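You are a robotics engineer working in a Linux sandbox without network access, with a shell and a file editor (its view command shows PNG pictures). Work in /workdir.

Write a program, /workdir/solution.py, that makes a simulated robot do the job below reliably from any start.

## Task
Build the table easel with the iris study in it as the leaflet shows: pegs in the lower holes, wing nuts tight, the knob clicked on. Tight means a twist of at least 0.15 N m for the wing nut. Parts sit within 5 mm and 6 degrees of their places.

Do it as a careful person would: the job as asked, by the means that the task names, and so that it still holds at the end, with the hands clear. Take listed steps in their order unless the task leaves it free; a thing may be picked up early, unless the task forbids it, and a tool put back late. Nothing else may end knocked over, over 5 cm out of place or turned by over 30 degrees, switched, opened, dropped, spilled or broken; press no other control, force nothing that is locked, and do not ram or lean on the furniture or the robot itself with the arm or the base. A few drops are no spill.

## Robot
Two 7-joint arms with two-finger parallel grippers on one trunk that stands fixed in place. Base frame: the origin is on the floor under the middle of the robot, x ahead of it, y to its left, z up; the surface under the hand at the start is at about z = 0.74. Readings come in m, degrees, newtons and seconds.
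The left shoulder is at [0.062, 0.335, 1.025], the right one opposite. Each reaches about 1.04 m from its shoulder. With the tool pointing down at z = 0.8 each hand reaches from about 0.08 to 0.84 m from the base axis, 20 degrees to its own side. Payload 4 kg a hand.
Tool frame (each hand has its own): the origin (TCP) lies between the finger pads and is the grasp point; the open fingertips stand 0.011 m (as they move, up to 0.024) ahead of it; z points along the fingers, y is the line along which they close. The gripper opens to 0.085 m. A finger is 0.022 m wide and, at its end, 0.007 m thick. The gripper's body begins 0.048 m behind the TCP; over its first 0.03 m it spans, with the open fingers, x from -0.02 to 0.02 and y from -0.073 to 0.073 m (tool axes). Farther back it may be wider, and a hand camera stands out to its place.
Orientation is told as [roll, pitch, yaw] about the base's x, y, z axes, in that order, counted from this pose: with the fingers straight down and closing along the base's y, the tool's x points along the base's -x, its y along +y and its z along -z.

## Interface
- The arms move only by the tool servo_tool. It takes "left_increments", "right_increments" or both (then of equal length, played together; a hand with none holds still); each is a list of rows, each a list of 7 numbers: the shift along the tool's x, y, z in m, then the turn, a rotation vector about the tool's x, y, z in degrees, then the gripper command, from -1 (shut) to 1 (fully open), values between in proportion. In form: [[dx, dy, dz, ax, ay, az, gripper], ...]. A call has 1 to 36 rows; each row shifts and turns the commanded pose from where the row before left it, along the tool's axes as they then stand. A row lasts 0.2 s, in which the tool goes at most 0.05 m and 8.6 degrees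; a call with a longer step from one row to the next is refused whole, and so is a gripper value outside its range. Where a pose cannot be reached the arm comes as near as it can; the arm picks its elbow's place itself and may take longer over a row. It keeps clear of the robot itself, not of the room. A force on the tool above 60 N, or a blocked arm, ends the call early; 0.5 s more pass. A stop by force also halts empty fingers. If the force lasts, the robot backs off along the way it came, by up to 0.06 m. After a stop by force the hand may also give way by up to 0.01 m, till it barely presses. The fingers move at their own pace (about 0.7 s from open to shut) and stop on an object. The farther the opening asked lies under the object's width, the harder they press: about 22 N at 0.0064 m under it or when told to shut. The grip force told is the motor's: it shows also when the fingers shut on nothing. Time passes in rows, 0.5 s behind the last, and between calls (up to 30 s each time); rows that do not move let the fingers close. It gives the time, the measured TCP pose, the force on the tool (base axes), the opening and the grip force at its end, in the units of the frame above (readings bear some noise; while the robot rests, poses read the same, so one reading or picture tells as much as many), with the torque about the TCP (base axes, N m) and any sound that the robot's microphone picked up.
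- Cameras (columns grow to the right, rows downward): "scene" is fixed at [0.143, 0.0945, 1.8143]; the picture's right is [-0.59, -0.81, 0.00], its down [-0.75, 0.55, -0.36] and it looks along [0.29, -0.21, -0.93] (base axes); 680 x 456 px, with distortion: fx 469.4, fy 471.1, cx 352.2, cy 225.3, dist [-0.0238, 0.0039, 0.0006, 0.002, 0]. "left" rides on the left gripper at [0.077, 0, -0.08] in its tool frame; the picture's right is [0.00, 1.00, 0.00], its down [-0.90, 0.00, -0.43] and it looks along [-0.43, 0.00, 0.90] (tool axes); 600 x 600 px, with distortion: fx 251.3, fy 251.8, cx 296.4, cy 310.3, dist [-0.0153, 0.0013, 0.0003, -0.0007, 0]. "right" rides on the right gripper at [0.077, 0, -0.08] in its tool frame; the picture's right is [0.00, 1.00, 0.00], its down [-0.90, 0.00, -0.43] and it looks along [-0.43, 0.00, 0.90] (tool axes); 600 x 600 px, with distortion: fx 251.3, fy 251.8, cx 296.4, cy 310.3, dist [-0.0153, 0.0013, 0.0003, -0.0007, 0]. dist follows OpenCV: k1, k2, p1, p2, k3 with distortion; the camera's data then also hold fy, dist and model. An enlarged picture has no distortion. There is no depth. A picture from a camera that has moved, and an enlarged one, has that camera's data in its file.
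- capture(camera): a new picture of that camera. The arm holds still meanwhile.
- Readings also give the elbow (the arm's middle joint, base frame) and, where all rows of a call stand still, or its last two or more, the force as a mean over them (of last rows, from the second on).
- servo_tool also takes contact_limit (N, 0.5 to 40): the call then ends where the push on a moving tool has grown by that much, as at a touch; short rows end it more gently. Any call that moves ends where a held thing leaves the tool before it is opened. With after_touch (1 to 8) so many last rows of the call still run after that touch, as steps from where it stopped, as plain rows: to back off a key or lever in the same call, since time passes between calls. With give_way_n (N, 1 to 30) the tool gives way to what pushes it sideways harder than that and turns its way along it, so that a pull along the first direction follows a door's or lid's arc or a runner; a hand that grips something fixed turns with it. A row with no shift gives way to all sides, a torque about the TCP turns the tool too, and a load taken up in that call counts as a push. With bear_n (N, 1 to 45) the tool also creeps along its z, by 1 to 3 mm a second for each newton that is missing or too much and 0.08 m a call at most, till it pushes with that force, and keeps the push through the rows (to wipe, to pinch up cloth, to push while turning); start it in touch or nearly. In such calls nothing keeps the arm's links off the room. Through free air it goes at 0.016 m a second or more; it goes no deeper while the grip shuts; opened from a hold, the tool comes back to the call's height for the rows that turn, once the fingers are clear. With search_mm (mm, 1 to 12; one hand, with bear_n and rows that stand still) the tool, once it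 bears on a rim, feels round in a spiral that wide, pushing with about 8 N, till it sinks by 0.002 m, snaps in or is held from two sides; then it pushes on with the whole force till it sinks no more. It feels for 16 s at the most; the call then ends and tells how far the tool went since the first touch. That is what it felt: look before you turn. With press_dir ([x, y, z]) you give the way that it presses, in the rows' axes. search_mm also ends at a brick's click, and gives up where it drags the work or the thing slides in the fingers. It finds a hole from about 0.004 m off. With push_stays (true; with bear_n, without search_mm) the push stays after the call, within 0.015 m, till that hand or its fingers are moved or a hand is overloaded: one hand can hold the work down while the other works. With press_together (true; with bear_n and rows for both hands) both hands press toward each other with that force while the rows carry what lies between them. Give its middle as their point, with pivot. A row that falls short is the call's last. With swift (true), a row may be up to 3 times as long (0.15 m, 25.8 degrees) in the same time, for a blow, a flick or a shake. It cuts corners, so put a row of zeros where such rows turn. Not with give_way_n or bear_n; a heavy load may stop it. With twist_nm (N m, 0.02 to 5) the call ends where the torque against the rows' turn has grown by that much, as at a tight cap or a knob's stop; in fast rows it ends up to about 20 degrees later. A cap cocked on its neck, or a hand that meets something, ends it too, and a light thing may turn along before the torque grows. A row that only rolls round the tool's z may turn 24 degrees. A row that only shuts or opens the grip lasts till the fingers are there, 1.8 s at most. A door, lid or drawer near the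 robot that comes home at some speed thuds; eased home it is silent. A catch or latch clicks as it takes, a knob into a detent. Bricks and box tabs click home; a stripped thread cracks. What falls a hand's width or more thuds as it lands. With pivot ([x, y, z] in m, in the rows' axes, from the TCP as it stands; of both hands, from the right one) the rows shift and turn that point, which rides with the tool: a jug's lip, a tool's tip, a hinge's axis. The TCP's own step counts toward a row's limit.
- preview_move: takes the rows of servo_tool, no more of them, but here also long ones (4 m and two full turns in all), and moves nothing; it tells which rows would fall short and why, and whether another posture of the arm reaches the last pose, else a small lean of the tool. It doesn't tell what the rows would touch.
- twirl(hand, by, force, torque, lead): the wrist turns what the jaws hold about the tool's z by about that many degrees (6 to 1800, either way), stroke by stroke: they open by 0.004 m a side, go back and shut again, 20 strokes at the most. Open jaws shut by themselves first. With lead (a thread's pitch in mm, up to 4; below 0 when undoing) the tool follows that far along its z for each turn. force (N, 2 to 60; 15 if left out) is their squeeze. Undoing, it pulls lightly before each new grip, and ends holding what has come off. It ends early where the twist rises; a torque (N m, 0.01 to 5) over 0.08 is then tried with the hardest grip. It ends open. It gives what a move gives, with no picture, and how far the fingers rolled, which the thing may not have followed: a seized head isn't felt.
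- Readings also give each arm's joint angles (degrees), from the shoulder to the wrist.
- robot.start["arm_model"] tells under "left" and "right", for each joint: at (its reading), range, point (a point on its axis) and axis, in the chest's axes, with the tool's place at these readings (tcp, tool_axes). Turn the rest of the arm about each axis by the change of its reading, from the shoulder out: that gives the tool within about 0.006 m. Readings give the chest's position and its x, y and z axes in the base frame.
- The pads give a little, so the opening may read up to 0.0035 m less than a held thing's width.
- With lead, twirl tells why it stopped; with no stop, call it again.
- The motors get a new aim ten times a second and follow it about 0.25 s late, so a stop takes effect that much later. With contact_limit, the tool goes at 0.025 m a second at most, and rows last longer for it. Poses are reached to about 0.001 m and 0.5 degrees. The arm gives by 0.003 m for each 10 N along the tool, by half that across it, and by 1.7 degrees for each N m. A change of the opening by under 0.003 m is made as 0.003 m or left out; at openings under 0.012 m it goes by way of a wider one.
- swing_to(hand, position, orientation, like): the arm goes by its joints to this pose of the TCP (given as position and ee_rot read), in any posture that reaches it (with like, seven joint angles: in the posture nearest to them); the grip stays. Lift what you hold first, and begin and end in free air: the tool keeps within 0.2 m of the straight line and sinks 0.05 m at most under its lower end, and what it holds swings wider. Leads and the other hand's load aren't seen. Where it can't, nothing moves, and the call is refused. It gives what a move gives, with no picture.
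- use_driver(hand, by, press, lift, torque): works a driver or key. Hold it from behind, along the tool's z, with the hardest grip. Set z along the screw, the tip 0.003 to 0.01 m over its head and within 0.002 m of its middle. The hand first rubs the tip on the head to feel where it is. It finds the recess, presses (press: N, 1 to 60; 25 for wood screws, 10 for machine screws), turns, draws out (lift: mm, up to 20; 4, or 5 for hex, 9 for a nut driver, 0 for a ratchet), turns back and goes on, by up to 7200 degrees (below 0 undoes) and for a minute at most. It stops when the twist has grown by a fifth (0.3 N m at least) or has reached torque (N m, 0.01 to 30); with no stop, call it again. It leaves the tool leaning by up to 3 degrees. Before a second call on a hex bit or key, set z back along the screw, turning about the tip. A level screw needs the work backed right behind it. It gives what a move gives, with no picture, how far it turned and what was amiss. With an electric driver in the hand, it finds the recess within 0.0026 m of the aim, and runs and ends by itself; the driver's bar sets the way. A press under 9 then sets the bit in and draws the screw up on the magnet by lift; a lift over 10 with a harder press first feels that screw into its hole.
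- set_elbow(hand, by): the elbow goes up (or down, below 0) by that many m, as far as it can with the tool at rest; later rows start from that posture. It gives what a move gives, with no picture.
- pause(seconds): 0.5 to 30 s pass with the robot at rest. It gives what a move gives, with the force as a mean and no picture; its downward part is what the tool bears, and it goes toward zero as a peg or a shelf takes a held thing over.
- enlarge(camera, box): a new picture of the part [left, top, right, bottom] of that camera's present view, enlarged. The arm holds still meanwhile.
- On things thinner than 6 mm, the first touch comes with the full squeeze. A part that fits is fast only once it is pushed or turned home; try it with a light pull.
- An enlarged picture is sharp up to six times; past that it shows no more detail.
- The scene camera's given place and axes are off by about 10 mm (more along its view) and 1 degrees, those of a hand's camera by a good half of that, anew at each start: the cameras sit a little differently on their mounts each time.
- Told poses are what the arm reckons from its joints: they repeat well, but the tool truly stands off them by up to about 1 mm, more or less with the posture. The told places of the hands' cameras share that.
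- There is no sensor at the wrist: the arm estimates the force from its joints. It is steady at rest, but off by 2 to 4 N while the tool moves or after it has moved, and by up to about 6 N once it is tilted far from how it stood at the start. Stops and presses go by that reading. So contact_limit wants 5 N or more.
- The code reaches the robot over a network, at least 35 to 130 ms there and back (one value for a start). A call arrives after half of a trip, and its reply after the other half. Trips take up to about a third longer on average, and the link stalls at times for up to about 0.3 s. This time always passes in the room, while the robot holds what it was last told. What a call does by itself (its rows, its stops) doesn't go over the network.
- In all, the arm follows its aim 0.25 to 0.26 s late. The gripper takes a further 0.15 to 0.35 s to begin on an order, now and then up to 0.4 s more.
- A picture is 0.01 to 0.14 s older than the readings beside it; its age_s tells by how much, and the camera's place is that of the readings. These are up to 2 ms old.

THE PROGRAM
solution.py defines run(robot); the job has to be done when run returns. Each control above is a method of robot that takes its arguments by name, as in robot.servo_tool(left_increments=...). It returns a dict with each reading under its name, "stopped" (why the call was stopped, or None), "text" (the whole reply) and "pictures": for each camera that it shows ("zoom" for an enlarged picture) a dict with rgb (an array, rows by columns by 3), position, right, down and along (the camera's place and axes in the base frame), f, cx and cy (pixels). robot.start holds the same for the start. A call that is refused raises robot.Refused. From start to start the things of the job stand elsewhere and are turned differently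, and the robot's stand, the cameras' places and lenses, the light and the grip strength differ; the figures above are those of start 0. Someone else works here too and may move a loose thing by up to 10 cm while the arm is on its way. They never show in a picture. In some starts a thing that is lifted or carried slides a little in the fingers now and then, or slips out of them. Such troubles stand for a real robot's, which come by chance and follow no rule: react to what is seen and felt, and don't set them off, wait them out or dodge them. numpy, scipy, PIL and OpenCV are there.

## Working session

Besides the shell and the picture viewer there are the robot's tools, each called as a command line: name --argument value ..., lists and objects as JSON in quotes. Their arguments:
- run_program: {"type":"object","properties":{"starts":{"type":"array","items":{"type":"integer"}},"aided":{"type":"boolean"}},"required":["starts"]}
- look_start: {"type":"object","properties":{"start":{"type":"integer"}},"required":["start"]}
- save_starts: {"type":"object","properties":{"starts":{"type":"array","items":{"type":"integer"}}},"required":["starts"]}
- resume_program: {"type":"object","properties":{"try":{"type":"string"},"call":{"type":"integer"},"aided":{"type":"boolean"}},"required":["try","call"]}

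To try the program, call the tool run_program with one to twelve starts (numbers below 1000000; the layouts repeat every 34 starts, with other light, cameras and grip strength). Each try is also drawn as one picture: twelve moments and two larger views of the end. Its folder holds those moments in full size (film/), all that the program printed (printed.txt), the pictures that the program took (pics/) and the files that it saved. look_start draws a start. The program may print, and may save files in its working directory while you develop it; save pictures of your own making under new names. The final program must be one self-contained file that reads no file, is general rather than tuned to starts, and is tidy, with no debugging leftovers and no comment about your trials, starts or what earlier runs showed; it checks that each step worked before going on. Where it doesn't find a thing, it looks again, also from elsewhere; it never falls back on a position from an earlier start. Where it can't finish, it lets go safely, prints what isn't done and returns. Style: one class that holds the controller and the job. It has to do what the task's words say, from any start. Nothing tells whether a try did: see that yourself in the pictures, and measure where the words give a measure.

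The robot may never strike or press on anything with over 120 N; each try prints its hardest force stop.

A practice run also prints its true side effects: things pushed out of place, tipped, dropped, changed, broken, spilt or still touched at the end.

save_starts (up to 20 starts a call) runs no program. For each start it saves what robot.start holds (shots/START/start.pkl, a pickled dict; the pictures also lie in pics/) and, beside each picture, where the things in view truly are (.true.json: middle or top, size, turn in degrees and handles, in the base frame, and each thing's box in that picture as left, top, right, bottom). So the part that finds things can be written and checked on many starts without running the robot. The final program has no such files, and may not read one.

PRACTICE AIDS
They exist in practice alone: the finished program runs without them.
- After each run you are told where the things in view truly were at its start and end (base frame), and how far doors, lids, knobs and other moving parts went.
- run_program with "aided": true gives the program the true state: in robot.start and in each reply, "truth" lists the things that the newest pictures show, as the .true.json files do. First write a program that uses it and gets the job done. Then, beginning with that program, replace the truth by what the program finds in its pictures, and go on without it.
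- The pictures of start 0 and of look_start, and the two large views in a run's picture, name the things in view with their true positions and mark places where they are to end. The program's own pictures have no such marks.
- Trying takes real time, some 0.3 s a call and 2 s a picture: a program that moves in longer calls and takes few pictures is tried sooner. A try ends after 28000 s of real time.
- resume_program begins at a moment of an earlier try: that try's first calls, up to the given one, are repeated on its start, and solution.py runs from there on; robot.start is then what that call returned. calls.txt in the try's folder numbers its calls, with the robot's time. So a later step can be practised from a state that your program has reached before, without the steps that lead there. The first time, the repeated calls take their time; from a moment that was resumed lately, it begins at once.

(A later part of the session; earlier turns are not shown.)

run_program --starts '[112,113,114,115,116,117,118,119,120,121,122,123]'

```text
start 112: the program ran to its end; ended at 1334 s after 767 calls; force stops 0; side effects: none; picture: runs/058_start112/film.png
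truly, at the start (base frame, m): weighted easel sole middle [0.617, -0.028, 0.754], turned -175.0 degrees; easel foot middle [0.51, 0.107, 0.766], turned -52.0 degrees; easel upright middle [0.477, 0.171, 0.749], turned -38.0 degrees; ledge peg middle [0.433, -0.038, 0.747], turned -25.0 degrees; easel foot middle [0.763, -0.064, 0.766], turned -49.0 degrees; easel upright middle [0.78, -0.115, 0.749], turned -46.0 degrees; ledge peg middle [0.489, -0.11, 0.747], turned -50.0 degrees; picture ledge middle [0.867, -0.142, 0.748], turned 57.0 degrees; top rail middle [0.648, -0.271, 0.746], turned -51.0 degrees; easel mast middle [0.453, 0.216, 0.752], turned -132.0 degrees; iris study middle [0.649, 0.154, 0.819], turned -57.0 degrees; picture clamp middle [0.374, 0.0, 0.749], turned -17.0 degrees; brush trough middle [0.406, 0.252, 0.748], turned 46.0 degrees; wing nut middle [0.274, 0.049, 0.746], turned -26.0 degrees; wing nut middle [0.77, 0.038, 0.746], turned 25.0 degrees; mast knob middle [0.456, -0.086, 0.748], turned -131.0 degrees
truly, at the end (base frame, m): weighted easel sole middle [0.585, -0.05, 0.754], turned 120.0 degrees; easel foot middle [0.547, 0.008, 0.766], turned -60.0 degrees; easel upright middle [0.551, 0.011, 0.852], turned -62.0 degrees; ledge peg middle [0.541, 0.005, 0.809], turned -56.0 degrees; easel foot middle [0.616, -0.113, 0.766], turned -61.0 degrees; easel upright middle [0.62, -0.11, 0.852], turned -63.0 degrees; ledge peg middle [0.611, -0.116, 0.809], turned -59.0 degrees; picture ledge middle [0.576, -0.055, 0.824], turned -60.0 degrees; top rail middle [0.586, -0.05, 0.936], turned -59.0 degrees; easel mast middle [0.586, -0.05, 0.877], turned -59.0 degrees; iris study middle [0.568, -0.061, 0.896], turned -60.0 degrees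; picture clamp middle [0.577, -0.056, 0.973], turned -59.0 degrees; brush trough middle [0.528, -0.082, 0.768], turned 120.0 degrees; wing nut middle [0.551, 0.011, 0.951], turned -91.0 degrees; wing nut middle [0.62, -0.11, 0.951], turned -2.0 degrees; mast knob middle [0.587, -0.05, 1.004], turned -67.0 degrees
With 11 parts in place: the nut did not come between the fingers.
With 11 parts in place: the nut did not come between the fingers.
With 12 parts in place: the mast slipped out of the fingers.
With 13 parts in place: the study slipped out of the fingers.
The easel is built.

start 113: the program ran to its end; ended at 1821 s after 974 calls; force stops 0; side effects: none; picture: runs/058_start113/film.png
truly, at the start (base frame, m): weighted easel sole middle [0.698, 0.013, 0.754], turned -38.0 degrees; easel foot middle [0.564, 0.106, 0.766], turned -39.0 degrees; easel upright middle [0.605, 0.221, 0.749], turned -44.0 degrees; ledge peg middle [0.505, 0.128, 0.747], turned -59.0 degrees; easel foot middle [0.701, -0.108, 0.766], turned 46.0 degrees; easel upright middle [0.855, -0.168, 0.749], turned -46.0 degrees; ledge peg middle [0.638, -0.125, 0.747], turned -77.0 degrees; picture ledge middle [0.952, -0.222, 0.748], turned 29.0 degrees; top rail middle [0.739, -0.247, 0.746], turned -51.0 degrees; easel mast middle [0.512, 0.202, 0.752], turned -134.0 degrees; iris study middle [0.701, 0.185, 0.819], turned -42.0 degrees; picture clamp middle [0.431, 0.038, 0.749], turned -139.0 degrees; brush trough middle [0.447, 0.215, 0.748], turned 44.0 degrees; wing nut middle [0.562, -0.071, 0.746], turned -104.0 degrees; wing nut middle [0.784, 0.173, 0.746], turned 72.0 degrees; mast knob middle [0.554, 0.018, 0.748], turned 170.0 degrees
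truly, at the end (base frame, m): weighted easel sole middle [0.542, 0.006, 0.754], turned -44.0 degrees; easel foot middle [0.488, 0.051, 0.766], turned -45.0 degrees; easel upright middle [0.592, -0.043, 0.852], turned -46.0 degrees; easel foot middle [0.588, -0.046, 0.766], turned -45.0 degrees; easel upright middle [0.492, 0.054, 0.852], turned -46.0 degrees; ledge peg middle [0.483, 0.045, 0.809], turned -42.0 degrees; picture ledge middle [0.534, -0.002, 0.824], turned -44.0 degrees; top rail middle [0.542, 0.006, 0.936], turned -44.0 degrees; easel mast middle [0.542, 0.006, 0.877], turned 136.0 degrees; iris study middle [0.528, -0.009, 0.895], turned -44.0 degrees; picture clamp middle [0.535, -0.001, 0.972], turned -44.0 degrees; brush trough middle [0.495, -0.041, 0.768], turned -44.0 degrees; wing nut middle [0.492, 0.054, 0.951], turned -84.0 degrees; wing nut middle [0.592, -0.043, 0.951], turned 173.0 degrees; mast knob middle [0.543, 0.007, 1.004], turned 155.0 degrees
With 7 parts in place: the trough slipped out of the fingers.
With 11 parts in place: the nut slipped out of the fingers.
With 11 parts in place: the mast is not where it was.
With 12 parts in place: the mast lies otherwise than it seemed.
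With 12 parts in place: the mast slipped out of the fingers.
With 16 parts in place: the peg is not home.
The easel is built.

start 114: the program ran to its end; ended at 1423 s after 830 calls; force stops 0; side effects: none; picture: runs/058_start114/film.png
truly, at the start (base frame, m): weighted easel sole middle [0.697, -0.018, 0.754], turned 137.0 degrees; easel foot middle [0.54, 0.075, 0.766], turned 128.0 degrees; easel upright middle [0.484, 0.106, 0.749], turned -39.0 degrees; ledge peg middle [0.553, -0.133, 0.747], turned -19.0 degrees; easel foot middle [0.621, -0.081, 0.766], turned 69.0 degrees; easel upright middle [0.82, -0.159, 0.749], turned -45.0 degrees; ledge peg middle [0.607, -0.209, 0.747], turned -56.0 degrees; picture ledge middle [0.896, -0.285, 0.748], turned -12.0 degrees; top rail middle [0.727, -0.35, 0.746], turned 135.0 degrees; easel mast middle [0.437, 0.129, 0.752], turned -135.0 degrees; iris study middle [0.666, 0.169, 0.819], turned -31.0 degrees; picture clamp middle [0.418, -0.048, 0.749], turned -107.0 degrees; brush trough middle [0.469, 0.228, 0.748], turned 46.0 degrees; wing nut middle [0.347, 0.104, 0.746], turned 19.0 degrees; wing nut middle [0.655, -0.223, 0.746], turned -152.0 degrees; mast knob middle [0.286, 0.039, 0.748], turned 145.0 degrees
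truly, at the end (base frame, m): weighted easel sole middle [0.585, -0.075, 0.754], turned 120.0 degrees; easel foot middle [0.547, -0.016, 0.766], turned -61.0 degrees; easel upright middle [0.551, -0.014, 0.852], turned -62.0 degrees; ledge peg middle [0.542, -0.019, 0.81], turned -62.0 degrees; easel foot middle [0.616, -0.138, 0.766], turned -61.0 degrees; easel upright middle [0.62, -0.135, 0.852], turned -63.0 degrees; picture ledge middle [0.576, -0.08, 0.824], turned -60.0 degrees; top rail middle [0.587, -0.075, 0.936], turned 120.0 degrees; easel mast middle [0.587, -0.075, 0.877], turned -60.0 degrees; iris study middle [0.569, -0.085, 0.895], turned -60.0 degrees; picture clamp middle [0.578, -0.08, 0.972], turned -60.0 degrees; brush trough middle [0.528, -0.106, 0.768], turned -60.0 degrees; wing nut middle [0.62, -0.135, 0.951], turned -19.0 degrees; wing nut middle [0.551, -0.014, 0.951], turned 166.0 degrees; mast knob middle [0.588, -0.074, 1.004], turned 73.0 degrees
With 15 parts in place: the knob does not go into its seat.
The easel is built.

start 115: the program ran to its end; ended at 1356 s after 807 calls; force stops 0; side effects: none; picture: runs/058_start115/film.png
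truly, at the start (base frame, m): weighted easel sole middle [0.621, -0.005, 0.754], turned -81.0 degrees; easel foot middle [0.54, 0.168, 0.766], turned -50.0 degrees; easel upright middle [0.452, 0.152, 0.749], turned -45.0 degrees; ledge peg middle [0.47, -0.066, 0.747], turned -48.0 degrees; easel foot middle [0.733, -0.093, 0.766], turned -40.0 degrees; easel upright middle [0.788, -0.133, 0.749], turned -57.0 degrees; ledge peg middle [0.512, -0.094, 0.747], turned -35.0 degrees; picture ledge middle [0.834, -0.286, 0.748], turned -140.0 degrees; top rail middle [0.692, -0.223, 0.746], turned -45.0 degrees; easel mast middle [0.442, 0.21, 0.752], turned -139.0 degrees; iris study middle [0.691, 0.174, 0.819], turned -27.0 degrees; picture clamp middle [0.292, 0.102, 0.749], turned 3.0 degrees; brush trough middle [0.402, 0.242, 0.748], turned 45.0 degrees; wing nut middle [0.751, 0.042, 0.746], turned 55.0 degrees; wing nut middle [0.695, -0.319, 0.746], turned 177.0 degrees; mast knob middle [0.43, 0.04, 0.748], turned -142.0 degrees
truly, at the end (base frame, m): weighted easel sole middle [0.59, -0.05, 0.754], turned -89.0 degrees; easel foot middle [0.584, 0.019, 0.766], turned -90.0 degrees; easel upright middle [0.589, 0.019, 0.852], turned -91.0 degrees; ledge peg middle [0.578, 0.02, 0.809], turned -88.0 degrees; easel foot middle [0.586, -0.12, 0.766], turned -90.0 degrees; easel upright middle [0.591, -0.12, 0.853], turned -91.0 degrees; ledge peg middle [0.58, -0.12, 0.809], turned -90.0 degrees; picture ledge middle [0.579, -0.05, 0.824], turned -89.0 degrees; top rail middle [0.591, -0.05, 0.936], turned -89.0 degrees; easel mast middle [0.591, -0.05, 0.877], turned -89.0 degrees; iris study middle [0.57, -0.051, 0.896], turned -89.0 degrees; picture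 clamp middle [0.581, -0.05, 0.973], turned -89.0 degrees; brush trough middle [0.525, -0.051, 0.768], turned 91.0 degrees; wing nut middle [0.591, -0.119, 0.951], turned -20.0 degrees; wing nut middle [0.589, 0.019, 0.951], turned 140.0 degrees; mast knob middle [0.593, -0.05, 1.004], turned -174.0 degrees
With 2 parts in place: the foot is not where it was.
With 11 parts in place: the nut did not come between the fingers.
With 11 parts in place: the nut lies otherwise than it seemed.
With 11 parts in place: the nut did not come between the fingers.
With 16 parts in place: the peg is not home.
The easel is built.

start 116: the program ran to its end; ended at 1407 s after 810 calls; force stops 0; side effects: none; picture: runs/058_start116/film.png
truly, at the start (base frame, m): weighted easel sole middle [0.643, -0.028, 0.754], turned -45.0 degrees; easel foot middle [0.503, 0.047, 0.766], turned -56.0 degrees; easel upright middle [0.491, 0.131, 0.749], turned -38.0 degrees; ledge peg middle [0.489, -0.094, 0.747], turned -58.0 degrees; easel foot middle [0.588, -0.108, 0.766], turned -132.0 degrees; easel upright middle [0.767, -0.175, 0.749], turned -56.0 degrees; ledge peg middle [0.64, -0.212, 0.747], turned -29.0 degrees; picture ledge middle [0.949, -0.206, 0.748], turned -43.0 degrees; top rail middle [0.807, -0.353, 0.746], turned -61.0 degrees; easel mast middle [0.493, 0.205, 0.752], turned -136.0 degrees; iris study middle [0.716, 0.144, 0.819], turned -49.0 degrees; picture clamp middle [0.51, -0.161, 0.749], turned 138.0 degrees; brush trough middle [0.437, 0.206, 0.748], turned 45.0 degrees; wing nut middle [0.81, -0.033, 0.746], turned 137.0 degrees; wing nut middle [0.729, -0.019, 0.746], turned -48.0 degrees; mast knob middle [0.332, 0.103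, 0.748], turned 85.0 degrees
truly, at the end (base frame, m): weighted easel sole middle [0.613, -0.075, 0.754], turned -60.0 degrees; easel foot middle [0.574, -0.017, 0.766], turned -60.0 degrees; easel upright middle [0.578, -0.014, 0.852], turned -62.0 degrees; easel foot middle [0.644, -0.137, 0.766], turned -60.0 degrees; easel upright middle [0.648, -0.135, 0.852], turned -62.0 degrees; ledge peg middle [0.569, -0.02, 0.809], turned -60.0 degrees; picture ledge middle [0.603, -0.08, 0.824], turned -60.0 degrees; top rail middle [0.614, -0.075, 0.936], turned -60.0 degrees; easel mast middle [0.614, -0.075, 0.877], turned -60.0 degrees; iris study middle [0.596, -0.085, 0.895], turned -60.0 degrees; picture clamp middle [0.605, -0.079, 0.972], turned -60.0 degrees; brush trough middle [0.556, -0.107, 0.768], turned 120.0 degrees; wing nut middle [0.648, -0.135, 0.951], turned 77.0 degrees; wing nut middle [0.578, -0.015, 0.951], turned -110.0 degrees; mast knob middle [0.615, -0.074, 1.004], turned -176.0 degrees
With 7 parts in place: the peg is not seen in its seat.
With 8 parts in place: the ledge slipped out of the fingers.
With 11 parts in place: the nut lies otherwise than it seemed.
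With 16 parts in place: swing_to was refused: it found no way there; nothing moved.
With 16 parts in place: swing_to was refused: it found no way there; nothing moved.
With 16 parts in place: swing_to was refused: it found no way there; nothing moved.
The easel is built.

start 117: the program ran to its end; ended at 1655 s after 829 calls; force stops 0; side effects: none; picture: runs/058_start117/film.png
truly, at the start (base frame, m): weighted easel sole middle [0.584, 0.053, 0.754], turned -135.0 degrees; easel foot middle [0.511, 0.22, 0.766], turned -45.0 degrees; easel upright middle [0.483, 0.258, 0.749], turned -47.0 degrees; ledge peg middle [0.468, -0.055, 0.747], turned -38.0 degrees; easel foot middle [0.63, -0.104, 0.766], turned -42.0 degrees; easel upright middle [0.784, -0.079, 0.749], turned -41.0 degrees; ledge peg middle [0.608, -0.04, 0.747], turned -78.0 degrees; picture ledge middle [0.945, -0.147, 0.748], turned 146.0 degrees; top rail middle [0.818, -0.21, 0.746], turned 171.0 degrees; easel mast middle [0.396, 0.229, 0.752], turned -138.0 degrees; iris study middle [0.637, 0.227, 0.819], turned -47.0 degrees; picture clamp middle [0.546, 0.146, 0.749], turned 77.0 degrees; brush trough middle [0.497, 0.402, 0.748], turned -135.0 degrees; wing nut middle [0.756, 0.055, 0.746], turned -71.0 degrees; wing nut middle [0.496, 0.073, 0.746], turned -78.0 degrees; mast knob middle [0.43, 0.084, 0.748], turned 88.0 degrees
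truly, at the end (base frame, m): weighted easel sole middle [0.584, 0.054, 0.754], turned -137.0 degrees; easel foot middle [0.631, 0.105, 0.766], turned -137.0 degrees; easel upright middle [0.635, 0.101, 0.852], turned -139.0 degrees; easel foot middle [0.529, 0.01, 0.766], turned -138.0 degrees; easel upright middle [0.533, 0.007, 0.852], turned 41.0 degrees; picture ledge middle [0.576, 0.062, 0.824], turned -137.0 degrees; top rail middle [0.584, 0.054, 0.936], turned -137.0 degrees; easel mast middle [0.584, 0.054, 0.876], turned 43.0 degrees; iris study middle [0.638, 0.229, 0.773], turned -45.0 degrees; picture clamp middle [0.44, 0.0, 0.749], turned 120.0 degrees; brush trough middle [0.539, 0.103, 0.768], turned -137.0 degrees; wing nut middle [0.533, 0.007, 0.951], turned 165.0 degrees; wing nut middle [0.635, 0.101, 0.951], turned -176.0 degrees; mast knob middle [0.43, 0.084, 0.748], turned 88.0 degrees
With 13 parts in place: the study does not go into its seat.
With 13 parts in place: the study is not where it was.
With 13 parts in place: there is no way to bring the study to its seat.
With 13 parts in place: there is no way to bring the study to its seat.
With 13 parts in place: the study is not to be found.
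With 13 parts in place: there is no way to bring the study to its seat.
With 13 parts in place: there is no way to bring the study to its seat.
With 13 parts in place: there is no way to bring the study to its seat.
With 13 parts in place: there is no way to bring the study to its seat.
With 13 parts in place: there is no way to bring the study to its seat.
With 13 parts in place: there is no way to bring the study to its seat.
With 13 parts in place: there is no way to bring the study to its seat.
With 13 parts in place: there is no way to bring the study to its seat.
With 13 parts in place: there is no way to bring the study to its seat.
With 13 parts in place: there is no way to bring the study to its seat.
Not done: study, clamp, knob.

start 118: the program ran to its end; ended at 1523 s after 958 calls; force stops 0; side effects: none; picture: runs/058_start118/film.png
truly, at the start (base frame, m): weighted easel sole middle [0.698, 0.015, 0.754], turned -44.0 degrees; easel foot middle [0.596, -0.012, 0.766], turned 42.0 degrees; easel upright middle [0.543, 0.171, 0.749], turned -45.0 degrees; ledge peg middle [0.562, -0.134, 0.747], turned -78.0 degrees; easel foot middle [0.826, 0.042, 0.766], turned -118.0 degrees; easel upright middle [0.843, -0.128, 0.749], turned -45.0 degrees; ledge peg middle [0.616, -0.182, 0.747], turned -69.0 degrees; picture ledge middle [0.895, -0.164, 0.748], turned 39.0 degrees; top rail middle [0.883, -0.316, 0.746], turned 43.0 degrees; easel mast middle [0.485, 0.167, 0.752], turned -132.0 degrees; iris study middle [0.692, 0.199, 0.819], turned -58.0 degrees; picture clamp middle [0.458, 0.016, 0.749], turned -84.0 degrees; brush trough middle [0.485, 0.247, 0.748], turned 48.0 degrees; wing nut middle [0.535, -0.088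, 0.746], turned 146.0 degrees; wing nut middle [0.715, -0.157, 0.746], turned -114.0 degrees; mast knob middle [0.542, 0.098, 0.748], turned -29.0 degrees
truly, at the end (base frame, m): weighted easel sole middle [0.564, 0.002, 0.754], turned -61.0 degrees; easel foot middle [0.593, -0.062, 0.766], turned -62.0 degrees; easel upright middle [0.531, 0.063, 0.852], turned -63.0 degrees; ledge peg middle [0.588, -0.064, 0.809], turned -64.0 degrees; easel foot middle [0.526, 0.061, 0.766], turned -62.0 degrees; easel upright middle [0.598, -0.06, 0.852], turned -64.0 degrees; ledge peg middle [0.521, 0.058, 0.81], turned -63.0 degrees; picture ledge middle [0.555, -0.004, 0.824], turned -61.0 degrees; top rail middle [0.565, 0.002, 0.936], turned 119.0 degrees; easel mast middle [0.565, 0.002, 0.877], turned -61.0 degrees; iris study middle [0.547, -0.007, 0.895], turned -61.0 degrees; picture clamp middle [0.556, -0.003, 0.972], turned -61.0 degrees; brush trough middle [0.506, -0.029, 0.768], turned 119.0 degrees; wing nut middle [0.598, -0.06, 0.951], turned 90.0 degrees; wing nut middle [0.531, 0.063, 0.951], turned 144.0 degrees; mast knob middle [0.566, 0.003, 1.004], turned -46.0 degrees
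With 9 parts in place: the rail slipped out of the fingers.
With 10 parts in place: the nut does not go into its seat.
With 11 parts in place: the nut did not come between the fingers.
The easel is built.

start 119: the program ran to its end; ended at 1345 s after 792 calls; force stops 0; side effects: none; picture: runs/058_start119/film.png
truly, at the start (base frame, m): weighted easel sole middle [0.498, -0.179, 0.754], turned -4.0 degrees; easel foot middle [0.52, 0.031, 0.766], turned -100.0 degrees; easel upright middle [0.539, 0.092, 0.749], turned -88.0 degrees; ledge peg middle [0.339, 0.035, 0.747], turned -55.0 degrees; easel foot middle [0.485, -0.255, 0.766], turned -97.0 degrees; easel upright middle [0.506, -0.337, 0.749], turned -90.0 degrees; ledge peg middle [0.43, -0.102, 0.747], turned -113.0 degrees; picture ledge middle [0.501, -0.421, 0.748], turned 162.0 degrees; top rail middle [0.364, -0.343, 0.746], turned -91.0 degrees; easel mast middle [0.549, 0.152, 0.752], turned -179.0 degrees; iris study middle [0.509, -0.069, 0.819], turned -116.0 degrees; picture clamp middle [0.331, -0.13, 0.749], turned 28.0 degrees; brush trough middle [0.586, 0.201, 0.748], turned 4.0 degrees; wing nut middle [0.346, 0.103, 0.746], turned 108.0 degrees; wing nut middle [0.294, -0.258, 0.746], turned -145.0 degrees; mast knob middle [0.403, -0.043, 0.748], turned -151.0 degrees
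truly, at the end (base frame, m): weighted easel sole middle [0.492, -0.404, 0.754], turned -98.0 degrees; easel foot middle [0.478, -0.472, 0.766], turned -99.0 degrees; easel upright middle [0.482, -0.473, 0.852], turned 79.0 degrees; easel foot middle [0.497, -0.334, 0.766], turned -99.0 degrees; easel upright middle [0.502, -0.335, 0.852], turned 80.0 degrees; ledge peg middle [0.472, -0.471, 0.81], turned -101.0 degrees; picture ledge middle [0.482, -0.402, 0.824], turned -98.0 degrees; top rail middle [0.493, -0.404, 0.936], turned -98.0 degrees; easel mast middle [0.493, -0.404, 0.877], turned -98.0 degrees; iris study middle [0.473, -0.401, 0.895], turned -98.0 degrees; picture clamp middle [0.483, -0.402, 0.972], turned -98.0 degrees; brush trough middle [0.428, -0.393, 0.768], turned -98.0 degrees; wing nut middle [0.502, -0.335, 0.951], turned -151.0 degrees; wing nut middle [0.482, -0.473, 0.951], turned -167.0 degrees; mast knob middle [0.495, -0.404, 1.004], turned 129.0 degrees
With 0 parts in place: the fingers met something on their way to the upright.
With 0 parts in place: the upright is not where it was.
With 6 parts in place: the peg cannot be seated as it sits in the fingers.
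A peg is out of reach under the ledge and is left as it was put in.
A peg is out of reach under the ledge and is left as it was put in.
With 12 parts in place: the mast slipped out of the fingers.
A peg is out of reach under the ledge and is left as it was put in.
The easel is built.

start 120: the program ran to its end; ended at 1199 s after 684 calls; force stops 0; side effects: none; picture: runs/058_start120/film.png
truly, at the start (base frame, m): weighted easel sole middle [0.54, 0.009, 0.754], turned 35.0 degrees; easel foot middle [0.543, 0.226, 0.766], turned -43.0 degrees; easel upright middle [0.464, 0.237, 0.749], turned -45.0 degrees; ledge peg middle [0.501, 0.076, 0.747], turned -50.0 degrees; easel foot middle [0.728, -0.004, 0.766], turned -66.0 degrees; easel upright middle [0.763, -0.079, 0.749], turned -41.0 degrees; ledge peg middle [0.557, -0.12, 0.747], turned -24.0 degrees; picture ledge middle [0.858, -0.172, 0.748], turned 140.0 degrees; top rail middle [0.668, -0.232, 0.746], turned 110.0 degrees; easel mast middle [0.437, 0.261, 0.752], turned -135.0 degrees; iris study middle [0.644, 0.188, 0.819], turned -33.0 degrees; picture clamp middle [0.719, 0.125, 0.749], turned -34.0 degrees; brush trough middle [0.421, 0.317, 0.748], turned 40.0 degrees; wing nut middle [0.605, -0.059, 0.746], turned -52.0 degrees; wing nut middle [0.382, 0.072, 0.746], turned 15.0 degrees; mast knob middle [0.53, 0.114, 0.748], turned 143.0 degrees
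truly, at the end (base frame, m): weighted easel sole middle [0.537, 0.01, 0.754], turned 31.0 degrees; easel foot middle [0.475, -0.022, 0.766], turned -150.0 degrees; easel upright middle [0.597, 0.046, 0.852], turned -150.0 degrees; ledge peg middle [0.592, 0.056, 0.809], turned -148.0 degrees; easel foot middle [0.594, 0.051, 0.766], turned -149.0 degrees; easel upright middle [0.477, -0.026, 0.852], turned -151.0 degrees; ledge peg middle [0.471, -0.016, 0.809], turned -147.0 degrees; picture ledge middle [0.531, 0.02, 0.824], turned -149.0 degrees; top rail middle [0.537, 0.009, 0.936], turned 31.0 degrees; easel mast middle [0.537, 0.009, 0.877], turned 31.0 degrees; iris study middle [0.526, 0.027, 0.895], turned -149.0 degrees; picture clamp middle [0.531, 0.018, 0.972], turned -149.0 degrees; brush trough middle [0.504, 0.067, 0.768], turned 31.0 degrees; wing nut middle [0.597, 0.046, 0.951], turned 72.0 degrees; wing nut middle [0.477, -0.026, 0.951], turned -120.0 degrees; mast knob middle [0.537, 0.008, 1.004], turned 165.0 degrees
The easel is built.

start 121: the program ran to its end; ended at 1231 s after 751 calls; force stops 0; side effects: none; picture: runs/058_start121/film.png
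truly, at the start (base frame, m): weighted easel sole middle [0.687, -0.119, 0.754], turned -28.0 degrees; easel foot middle [0.569, -0.023, 0.766], turned -43.0 degrees; easel upright middle [0.522, 0.007, 0.749], turned -41.0 degrees; ledge peg middle [0.593, -0.289, 0.747], turned -57.0 degrees; easel foot middle [0.629, -0.211, 0.766], turned -142.0 degrees; easel upright middle [0.887, -0.261, 0.749], turned -29.0 degrees; ledge peg middle [0.557, -0.234, 0.747], turned -27.0 degrees; picture ledge middle [1.0, -0.359, 0.748], turned -9.0 degrees; top rail middle [0.772, -0.472, 0.746], turned 101.0 degrees; easel mast middle [0.499, 0.051, 0.752], turned -135.0 degrees; iris study middle [0.708, 0.05, 0.819], turned -63.0 degrees; picture clamp middle [0.475, -0.137, 0.749], turned -105.0 degrees; brush trough middle [0.487, 0.101, 0.748], turned 49.0 degrees; wing nut middle [0.82, -0.229, 0.746], turned -119.0 degrees; wing nut middle [0.411, -0.094, 0.746], turned 65.0 degrees; mast knob middle [0.333, -0.053, 0.748], turned -106.0 degrees
truly, at the end (base frame, m): weighted easel sole middle [0.636, -0.149, 0.754], turned -46.0 degrees; easel foot middle [0.584, -0.103, 0.766], turned -46.0 degrees; easel upright middle [0.587, -0.099, 0.852], turned -48.0 degrees; ledge peg middle [0.677, -0.206, 0.809], turned -45.0 degrees; easel foot middle [0.681, -0.202, 0.766], turned -47.0 degrees; easel upright middle [0.685, -0.199, 0.852], turned -48.0 degrees; ledge peg middle [0.579, -0.106, 0.81], turned -47.0 degrees; picture ledge middle [0.628, -0.157, 0.824], turned -46.0 degrees; top rail middle [0.637, -0.149, 0.936], turned 135.0 degrees; easel mast middle [0.637, -0.149, 0.877], turned -45.0 degrees; iris study middle [0.622, -0.164, 0.896], turned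 -45.0 degrees; picture clamp middle [0.63, -0.156, 0.972], turned -45.0 degrees; brush trough middle [0.589, -0.194, 0.768], turned -46.0 degrees; wing nut middle [0.685, -0.199, 0.951], turned -87.0 degrees; wing nut middle [0.587, -0.099, 0.951], turned 2.0 degrees; mast knob middle [0.638, -0.148, 1.004], turned -102.0 degrees
With 11 parts in place: the nut did not come between the fingers.
The easel is built.

start 122: the program ran to its end; ended at 1272 s after 750 calls; force stops 0; side effects: none; picture: runs/058_start122/film.png
truly, at the start (base frame, m): weighted easel sole middle [0.589, 0.077, 0.754], turned 87.0 degrees; easel foot middle [0.491, 0.17, 0.766], turned -35.0 degrees; easel upright middle [0.457, 0.243, 0.749], turned -44.0 degrees; ledge peg middle [0.495, -0.013, 0.747], turned -76.0 degrees; easel foot middle [0.742, -0.014, 0.766], turned 136.0 degrees; easel upright middle [0.78, -0.057, 0.749], turned -49.0 degrees; ledge peg middle [0.508, -0.078, 0.747], turned -58.0 degrees; picture ledge middle [0.854, -0.164, 0.748], turned -86.0 degrees; top rail middle [0.671, -0.204, 0.746], turned -23.0 degrees; easel mast middle [0.429, 0.269, 0.752], turned -138.0 degrees; iris study middle [0.685, 0.214, 0.819], turned -55.0 degrees; picture clamp middle [0.25, 0.149, 0.749], turned 180.0 degrees; brush trough middle [0.391, 0.303, 0.748], turned 42.0 degrees; wing nut middle [0.738, 0.126, 0.746], turned 35.0 degrees; wing nut middle [0.444, -0.047, 0.746], turned -123.0 degrees; mast knob middle [0.414, 0.082, 0.748], turned 166.0 degrees
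truly, at the end (base frame, m): weighted easel sole middle [0.539, 0.127, 0.754], turned 119.0 degrees; easel foot middle [0.501, 0.186, 0.766], turned -62.0 degrees; easel upright middle [0.505, 0.188, 0.852], turned -64.0 degrees; ledge peg middle [0.496, 0.184, 0.81], turned -63.0 degrees; easel foot middle [0.568, 0.063, 0.766], turned -63.0 degrees; easel upright middle [0.572, 0.066, 0.852], turned -64.0 degrees; picture ledge middle [0.529, 0.122, 0.824], turned -61.0 degrees; top rail middle [0.539, 0.127, 0.936], turned -61.0 degrees; easel mast middle [0.539, 0.127, 0.877], turned -61.0 degrees; iris study middle [0.521, 0.117, 0.896], turned -61.0 degrees; picture clamp middle [0.53, 0.122, 0.973], turned -61.0 degrees; brush trough middle [0.481, 0.096, 0.768], turned -61.0 degrees; wing nut middle [0.572, 0.066, 0.951], turned 62.0 degrees; wing nut middle [0.505, 0.188, 0.951], turned 155.0 degrees; mast knob middle [0.541, 0.128, 1.004], turned -108.0 degrees
With 6 parts in place: the peg cannot be seated as it sits in the fingers.
With 11 parts in place: the nut lies otherwise than it seemed.
The easel is built.

start 123: the program ran to its end; ended at 1536 s after 889 calls; force stops 0; side effects: none; picture: runs/058_start123/film.png
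truly, at the start (base frame, m): weighted easel sole middle [0.665, -0.061, 0.754], turned -48.0 degrees; easel foot middle [0.54, 0.035, 0.766], turned -45.0 degrees; easel upright middle [0.506, 0.073, 0.749], turned -46.0 degrees; ledge peg middle [0.451, -0.12, 0.747], turned -77.0 degrees; easel foot middle [0.75, -0.228, 0.766], turned -50.0 degrees; easel upright middle [0.808, -0.234, 0.749], turned -45.0 degrees; ledge peg middle [0.545, -0.194, 0.747], turned -12.0 degrees; picture ledge middle [0.88, -0.343, 0.748], turned -46.0 degrees; top rail middle [0.699, -0.341, 0.746], turned -46.0 degrees; easel mast middle [0.475, 0.107, 0.752], turned -139.0 degrees; iris study middle [0.729, 0.011, 0.819], turned -33.0 degrees; picture clamp middle [0.656, -0.196, 0.749], turned 48.0 degrees; brush trough middle [0.437, 0.136, 0.748], turned 45.0 degrees; wing nut middle [0.531, -0.05, 0.746], turned 3.0 degrees; wing nut middle [0.628, -0.364, 0.746], turned 95.0 degrees; mast knob middle [0.34, -0.012, 0.748], turned 95.0 degrees
truly, at the end (base frame, m): weighted easel sole middle [0.565, -0.047, 0.754], turned -61.0 degrees; easel foot middle [0.594, -0.111, 0.766], turned -62.0 degrees; easel upright middle [0.531, 0.014, 0.852], turned -63.0 degrees; ledge peg middle [0.522, 0.009, 0.81], turned -63.0 degrees; easel foot middle [0.527, 0.012, 0.766], turned -62.0 degrees; easel upright middle [0.599, -0.109, 0.852], turned -64.0 degrees; picture ledge middle [0.555, -0.053, 0.824], turned -61.0 degrees; top rail middle [0.566, -0.048, 0.936], turned -61.0 degrees; easel mast middle [0.566, -0.047, 0.877], turned -61.0 degrees; iris study middle [0.548, -0.057, 0.895], turned -61.0 degrees; picture clamp middle [0.557, -0.052, 0.972], turned -61.0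 degrees; brush trough middle [0.507, -0.078, 0.768], turned -61.0 degrees; wing nut middle [0.531, 0.014, 0.951], turned 175.0 degrees; wing nut middle [0.598, -0.109, 0.951], turned 149.0 degrees; mast knob middle [0.567, -0.047, 1.004], turned 24.0 degrees
With 1 parts in place: the fingers met something on their way to the foot.
With 1 parts in place: the foot is not where it was.
With 1 parts in place: the foot slipped out of the fingers.
With 15 parts in place: the knob does not go into its seat.
The easel is built.
```

View /workdir/runs/058_start117/film.png

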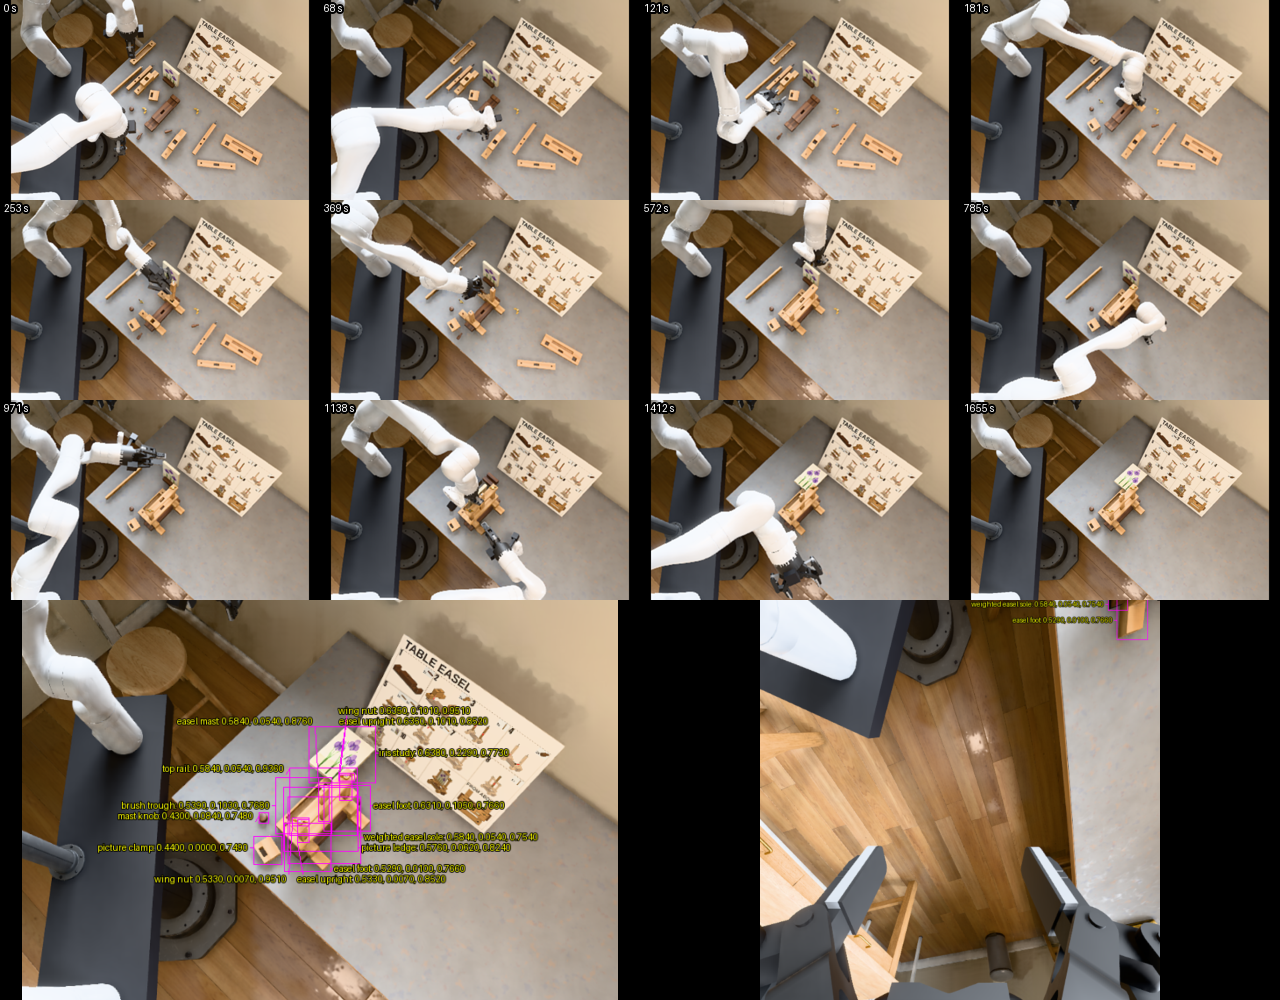

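```bash
cd /workdir; ls runs/058_start117 runs/058_start117/film; cat dev/picmap.py; cat dev/mont.py; tail -n +560 runs/058_start117/calls.txt | awk '{printf "%s:%s:%s ", $1,$2,$4} END {print ""}' | fold -w 200
```

```text
runs/058_start117:
calls.txt
film
film.png
pics
printed.txt
solution.py

runs/058_start117/film:
00_0s.png
01_68s.png
02_121s.png
03_181s.png
04_253s.png
05_369s.png
06_572s.png
07_785s.png
08_971s.png
09_1138s.png
10_1412s.png
11_1655s.png
import sys,glob,re
run=sys.argv[1]; lo,hi=int(sys.argv[2]),int(sys.argv[3])
calls=[l.split() for l in open(f'/workdir/runs/{run}/calls.txt') if l[0].isdigit()]
shots=[c for c in calls if c[3] in('enlarge','capture')]
pics=sorted((f for f in glob.glob(f'/workdir/runs/{run}/pics/*.png') if not f.split('/')[-1].startswith('000_')),key=lambda f:int(re.search(r'pics/(\d+)',f)[1]))
print(len(shots),len(pics),file=sys.stderr)
for c,p in zip(shots,pics):
    if lo<=int(c[0])<=hi: print(p,end=' '); print(c,p[-14:],file=sys.stderr)
import sys,cv2,numpy as np,os
out=sys.argv[1]; cols=int(sys.argv[2]); S=int(sys.argv[3]); ims=[]
for f in sys.argv[4:]:
    im=cv2.imread(f); k=S/max(im.shape[:2]); im=cv2.resize(im,None,fx=k,fy=k,interpolation=cv2.INTER_AREA if k<1 else cv2.INTER_CUBIC)
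    ims.append(im); cv2.putText(im,os.path.basename(f)[:-4],(4,16),0,.5,(0,255,255),1)
H=max(i.shape[0] for i in ims); W=max(i.shape[1] for i in ims)
ims=[cv2.copyMakeBorder(i,0,H-i.shape[0],0,W-i.shape[1],0) for i in ims]
while len(ims)%cols: ims.append(ims[0]*0)
cv2.imwrite(out,np.vstack([np.hstack(ims[i:i+cols]) for i in range(0,len(ims),cols)]))
560:1037.5:enlarge 561:1037.6:enlarge 562:1038.1:enlarge 563:1040.7:servo_tool 564:1042.6:servo_tool 565:1042.6:enlarge 566:1042.7:enlarge 567:1043.2:enlarge 568:1045.5:servo_tool 569:1047.3:servo_too
l 570:1047.3:enlarge 571:1047.4:enlarge 572:1052.2:servo_tool 573:1056.9:servo_tool 574:1056.9:enlarge 575:1057.1:enlarge 576:1059.1:servo_tool 577:1060.8:servo_tool 578:1062.2:servo_tool 579:1063.9:s
ervo_tool 580:1068.5:servo_tool 581:1068.6:enlarge 582:1070.6:servo_tool 583:1074.5:servo_tool 584:1075.2:servo_tool 585:1075.3:enlarge 586:1075.4:enlarge 587:1076.1:enlarge 588:1079.2:servo_tool 589:
1079.3:enlarge 590:1079.3:enlarge 591:1080.0:enlarge 592:1083.4:servo_tool 593:1084.9:servo_tool 594:1085.9:servo_tool 595:1087.4:servo_tool 596:1088.5:servo_tool 597:1089.5:servo_tool 598:1089.5:enla
rge 599:1089.6:enlarge 600:1090.2:enlarge 601:1095.7:servo_tool 602:1096.7:servo_tool 603:1098.0:servo_tool 604:1099.1:servo_tool 605:1099.9:servo_tool 606:1100.0:enlarge 607:1100.0:enlarge 608:1100.7
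:enlarge 609:1105.8:servo_tool 610:1106.7:servo_tool 611:1108.2:servo_tool 612:1109.4:servo_tool 613:1110.3:servo_tool 614:1110.3:enlarge 615:1110.4:enlarge 616:1111.0:enlarge 617:1116.5:servo_tool 61
8:1117.4:servo_tool 619:1118.7:servo_tool 620:1119.9:servo_tool 621:1120.7:servo_tool 622:1120.7:enlarge 623:1120.8:enlarge 624:1121.5:enlarge 625:1127.1:servo_tool 626:1128.0:servo_tool 627:1129.5:se
rvo_tool 628:1130.7:servo_tool 629:1131.4:servo_tool 630:1131.5:enlarge 631:1131.6:enlarge 632:1132.3:enlarge 633:1137.8:servo_tool 634:1138.8:servo_tool 635:1140.2:servo_tool 636:1141.3:servo_tool 63
7:1142.1:servo_tool 638:1142.2:enlarge 639:1142.2:enlarge 640:1142.9:enlarge 641:1148.3:servo_tool 642:1149.2:servo_tool 643:1150.6:servo_tool 644:1151.7:servo_tool 645:1152.6:servo_tool 646:1152.7:en
large 647:1152.8:enlarge 648:1153.4:enlarge 649:1158.8:servo_tool 650:1159.7:servo_tool 651:1161.1:servo_tool 652:1162.3:servo_tool 653:1163.0:servo_tool 654:1163.1:enlarge 655:1163.2:enlarge 656:1163
.8:enlarge 657:1169.4:servo_tool 658:1170.4:servo_tool 659:1171.8:servo_tool 660:1173.0:servo_tool 661:1173.8:servo_tool 662:1173.8:enlarge 663:1173.9:enlarge 664:1174.5:enlarge 665:1178.7:servo_tool 
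666:1181.0:servo_tool 667:1184.6:servo_tool 668:1188.6:servo_tool 669:1188.6:enlarge 670:1190.8:servo_tool 671:1192.0:servo_tool 672:1193.2:servo_tool 673:1194.4:servo_tool 674:1196.9:servo_tool 675:1
196.9:enlarge 676:1198.7:servo_tool 677:1200.3:servo_tool 678:1200.3:enlarge 679:1206.4:swing_to 680:1209.5:servo_tool 681:1209.6:enlarge 682:1224.9:servo_tool 683:1230.5:servo_tool 684:1230.5:enlarge
 685:1233.7:servo_tool 686:1235.7:servo_tool 687:1237.6:servo_tool 688:1237.7:enlarge 689:1241.5:servo_tool 690:1241.6:enlarge 691:1244.8:servo_tool 692:1246.7:servo_tool 693:1248.8:servo_tool 694:124
8.9:enlarge 695:1250.4:capture 696:1258.3:servo_tool 697:1258.3:enlarge 698:1260.8:enlarge 699:1265.5:servo_tool 700:1267.1:servo_tool 701:1267.1:enlarge 702:1270.4:servo_tool 703:1270.4:enlarge 704:1
279.3:servo_tool 705:1279.3:enlarge 706:1281.9:enlarge 707:1286.3:servo_tool 708:1286.4:enlarge 709:1289.6:servo_tool 710:1289.7:enlarge 711:1298.5:servo_tool 712:1298.5:enlarge 713:1300.8:enlarge 714
:1303.0:enlarge 715:1303.8:enlarge 716:1305.7:enlarge 717:1307.1:enlarge 718:1307.5:enlarge 719:1307.7:enlarge 720:1311.5:servo_tool 721:1311.6:enlarge 722:1321.4:swing_to 723:1321.5:enlarge 724:1330.
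6:servo_tool 725:1330.7:enlarge 726:1338.9:servo_tool 727:1339.0:enlarge 728:1349.9:swing_to 729:1353.8:servo_tool 730:1353.8:enlarge 731:1355.8:servo_tool 732:1355.9:enlarge 733:1363.5:servo_tool 734
:1363.6:enlarge 735:1365.7:servo_tool 736:1365.7:enlarge 737:1369.4:servo_tool 738:1369.5:enlarge 739:1372.7:servo_tool 740:1372.7:enlarge 741:1387.6:servo_tool 742:1393.2:servo_tool 743:1393.3:enlarg
e 744:1396.2:servo_tool 745:1398.2:servo_tool 746:1400.2:servo_tool 747:1400.2:enlarge 748:1408.0:servo_tool 749:1412.4:swing_to 750:1416.8:swing_to 751:1418.9:servo_tool 752:1419.0:enlarge 753:1422.4
:servo_tool 754:1425.1:servo_tool 755:1427.1:servo_tool 756:1427.1:enlarge 757:1428.2:capture 758:1431.0:servo_tool 759:1435.3:swing_to 760:1439.7:swing_to 761:1439.8:enlarge 762:1442.1:enlarge 763:14
44.2:enlarge 764:1448.8:servo_tool 765:1450.6:servo_tool 766:1450.7:enlarge 767:1453.9:servo_tool 768:1454.0:enlarge 769:1462.8:servo_tool 770:1462.9:enlarge 771:1465.7:enlarge 772:1470.8:servo_tool 7
73:1470.8:enlarge 774:1474.8:servo_tool 775:1474.9:enlarge 776:1483.6:servo_tool 777:1483.7:enlarge 778:1485.8:enlarge 779:1488.1:enlarge 780:1488.9:enlarge 781:1490.9:enlarge 782:1492.4:enlarge 783:1
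492.8:enlarge 784:1493.1:enlarge 785:1496.5:servo_tool 786:1496.5:enlarge 787:1504.0:capture 788:1508.7:servo_tool 789:1508.7:enlarge 790:1513.5:servo_tool 791:1513.6:enlarge 792:1516.8:servo_tool 793
:1516.8:enlarge 794:1526.8:capture 795:1532.5:servo_tool 796:1532.6:enlarge 797:1537.3:servo_tool 798:1537.4:enlarge 799:1540.6:servo_tool 800:1540.7:enlarge 801:1551.0:capture 802:1556.7:servo_tool 8
03:1556.8:enlarge 804:1562.1:servo_tool 805:1562.1:enlarge 806:1566.1:servo_tool 807:1566.2:enlarge 808:1577.5:capture 809:1583.2:servo_tool 810:1583.2:enlarge 811:1587.7:servo_tool 812:1587.9:enlarge
 813:1591.1:servo_tool 814:1591.2:enlarge 815:1602.3:capture 816:1608.5:servo_tool 817:1608.6:enlarge 818:1613.1:servo_tool 819:1613.2:enlarge 820:1616.4:servo_tool 821:1616.5:enlarge 822:1627.3:captu
re 823:1632.8:servo_tool 824:1633.1:enlarge 825:1637.6:servo_tool 826:1637.7:enlarge 827:1640.9:servo_tool 828:1641.0:enlarge 829:1655.1:servo_tool 
```

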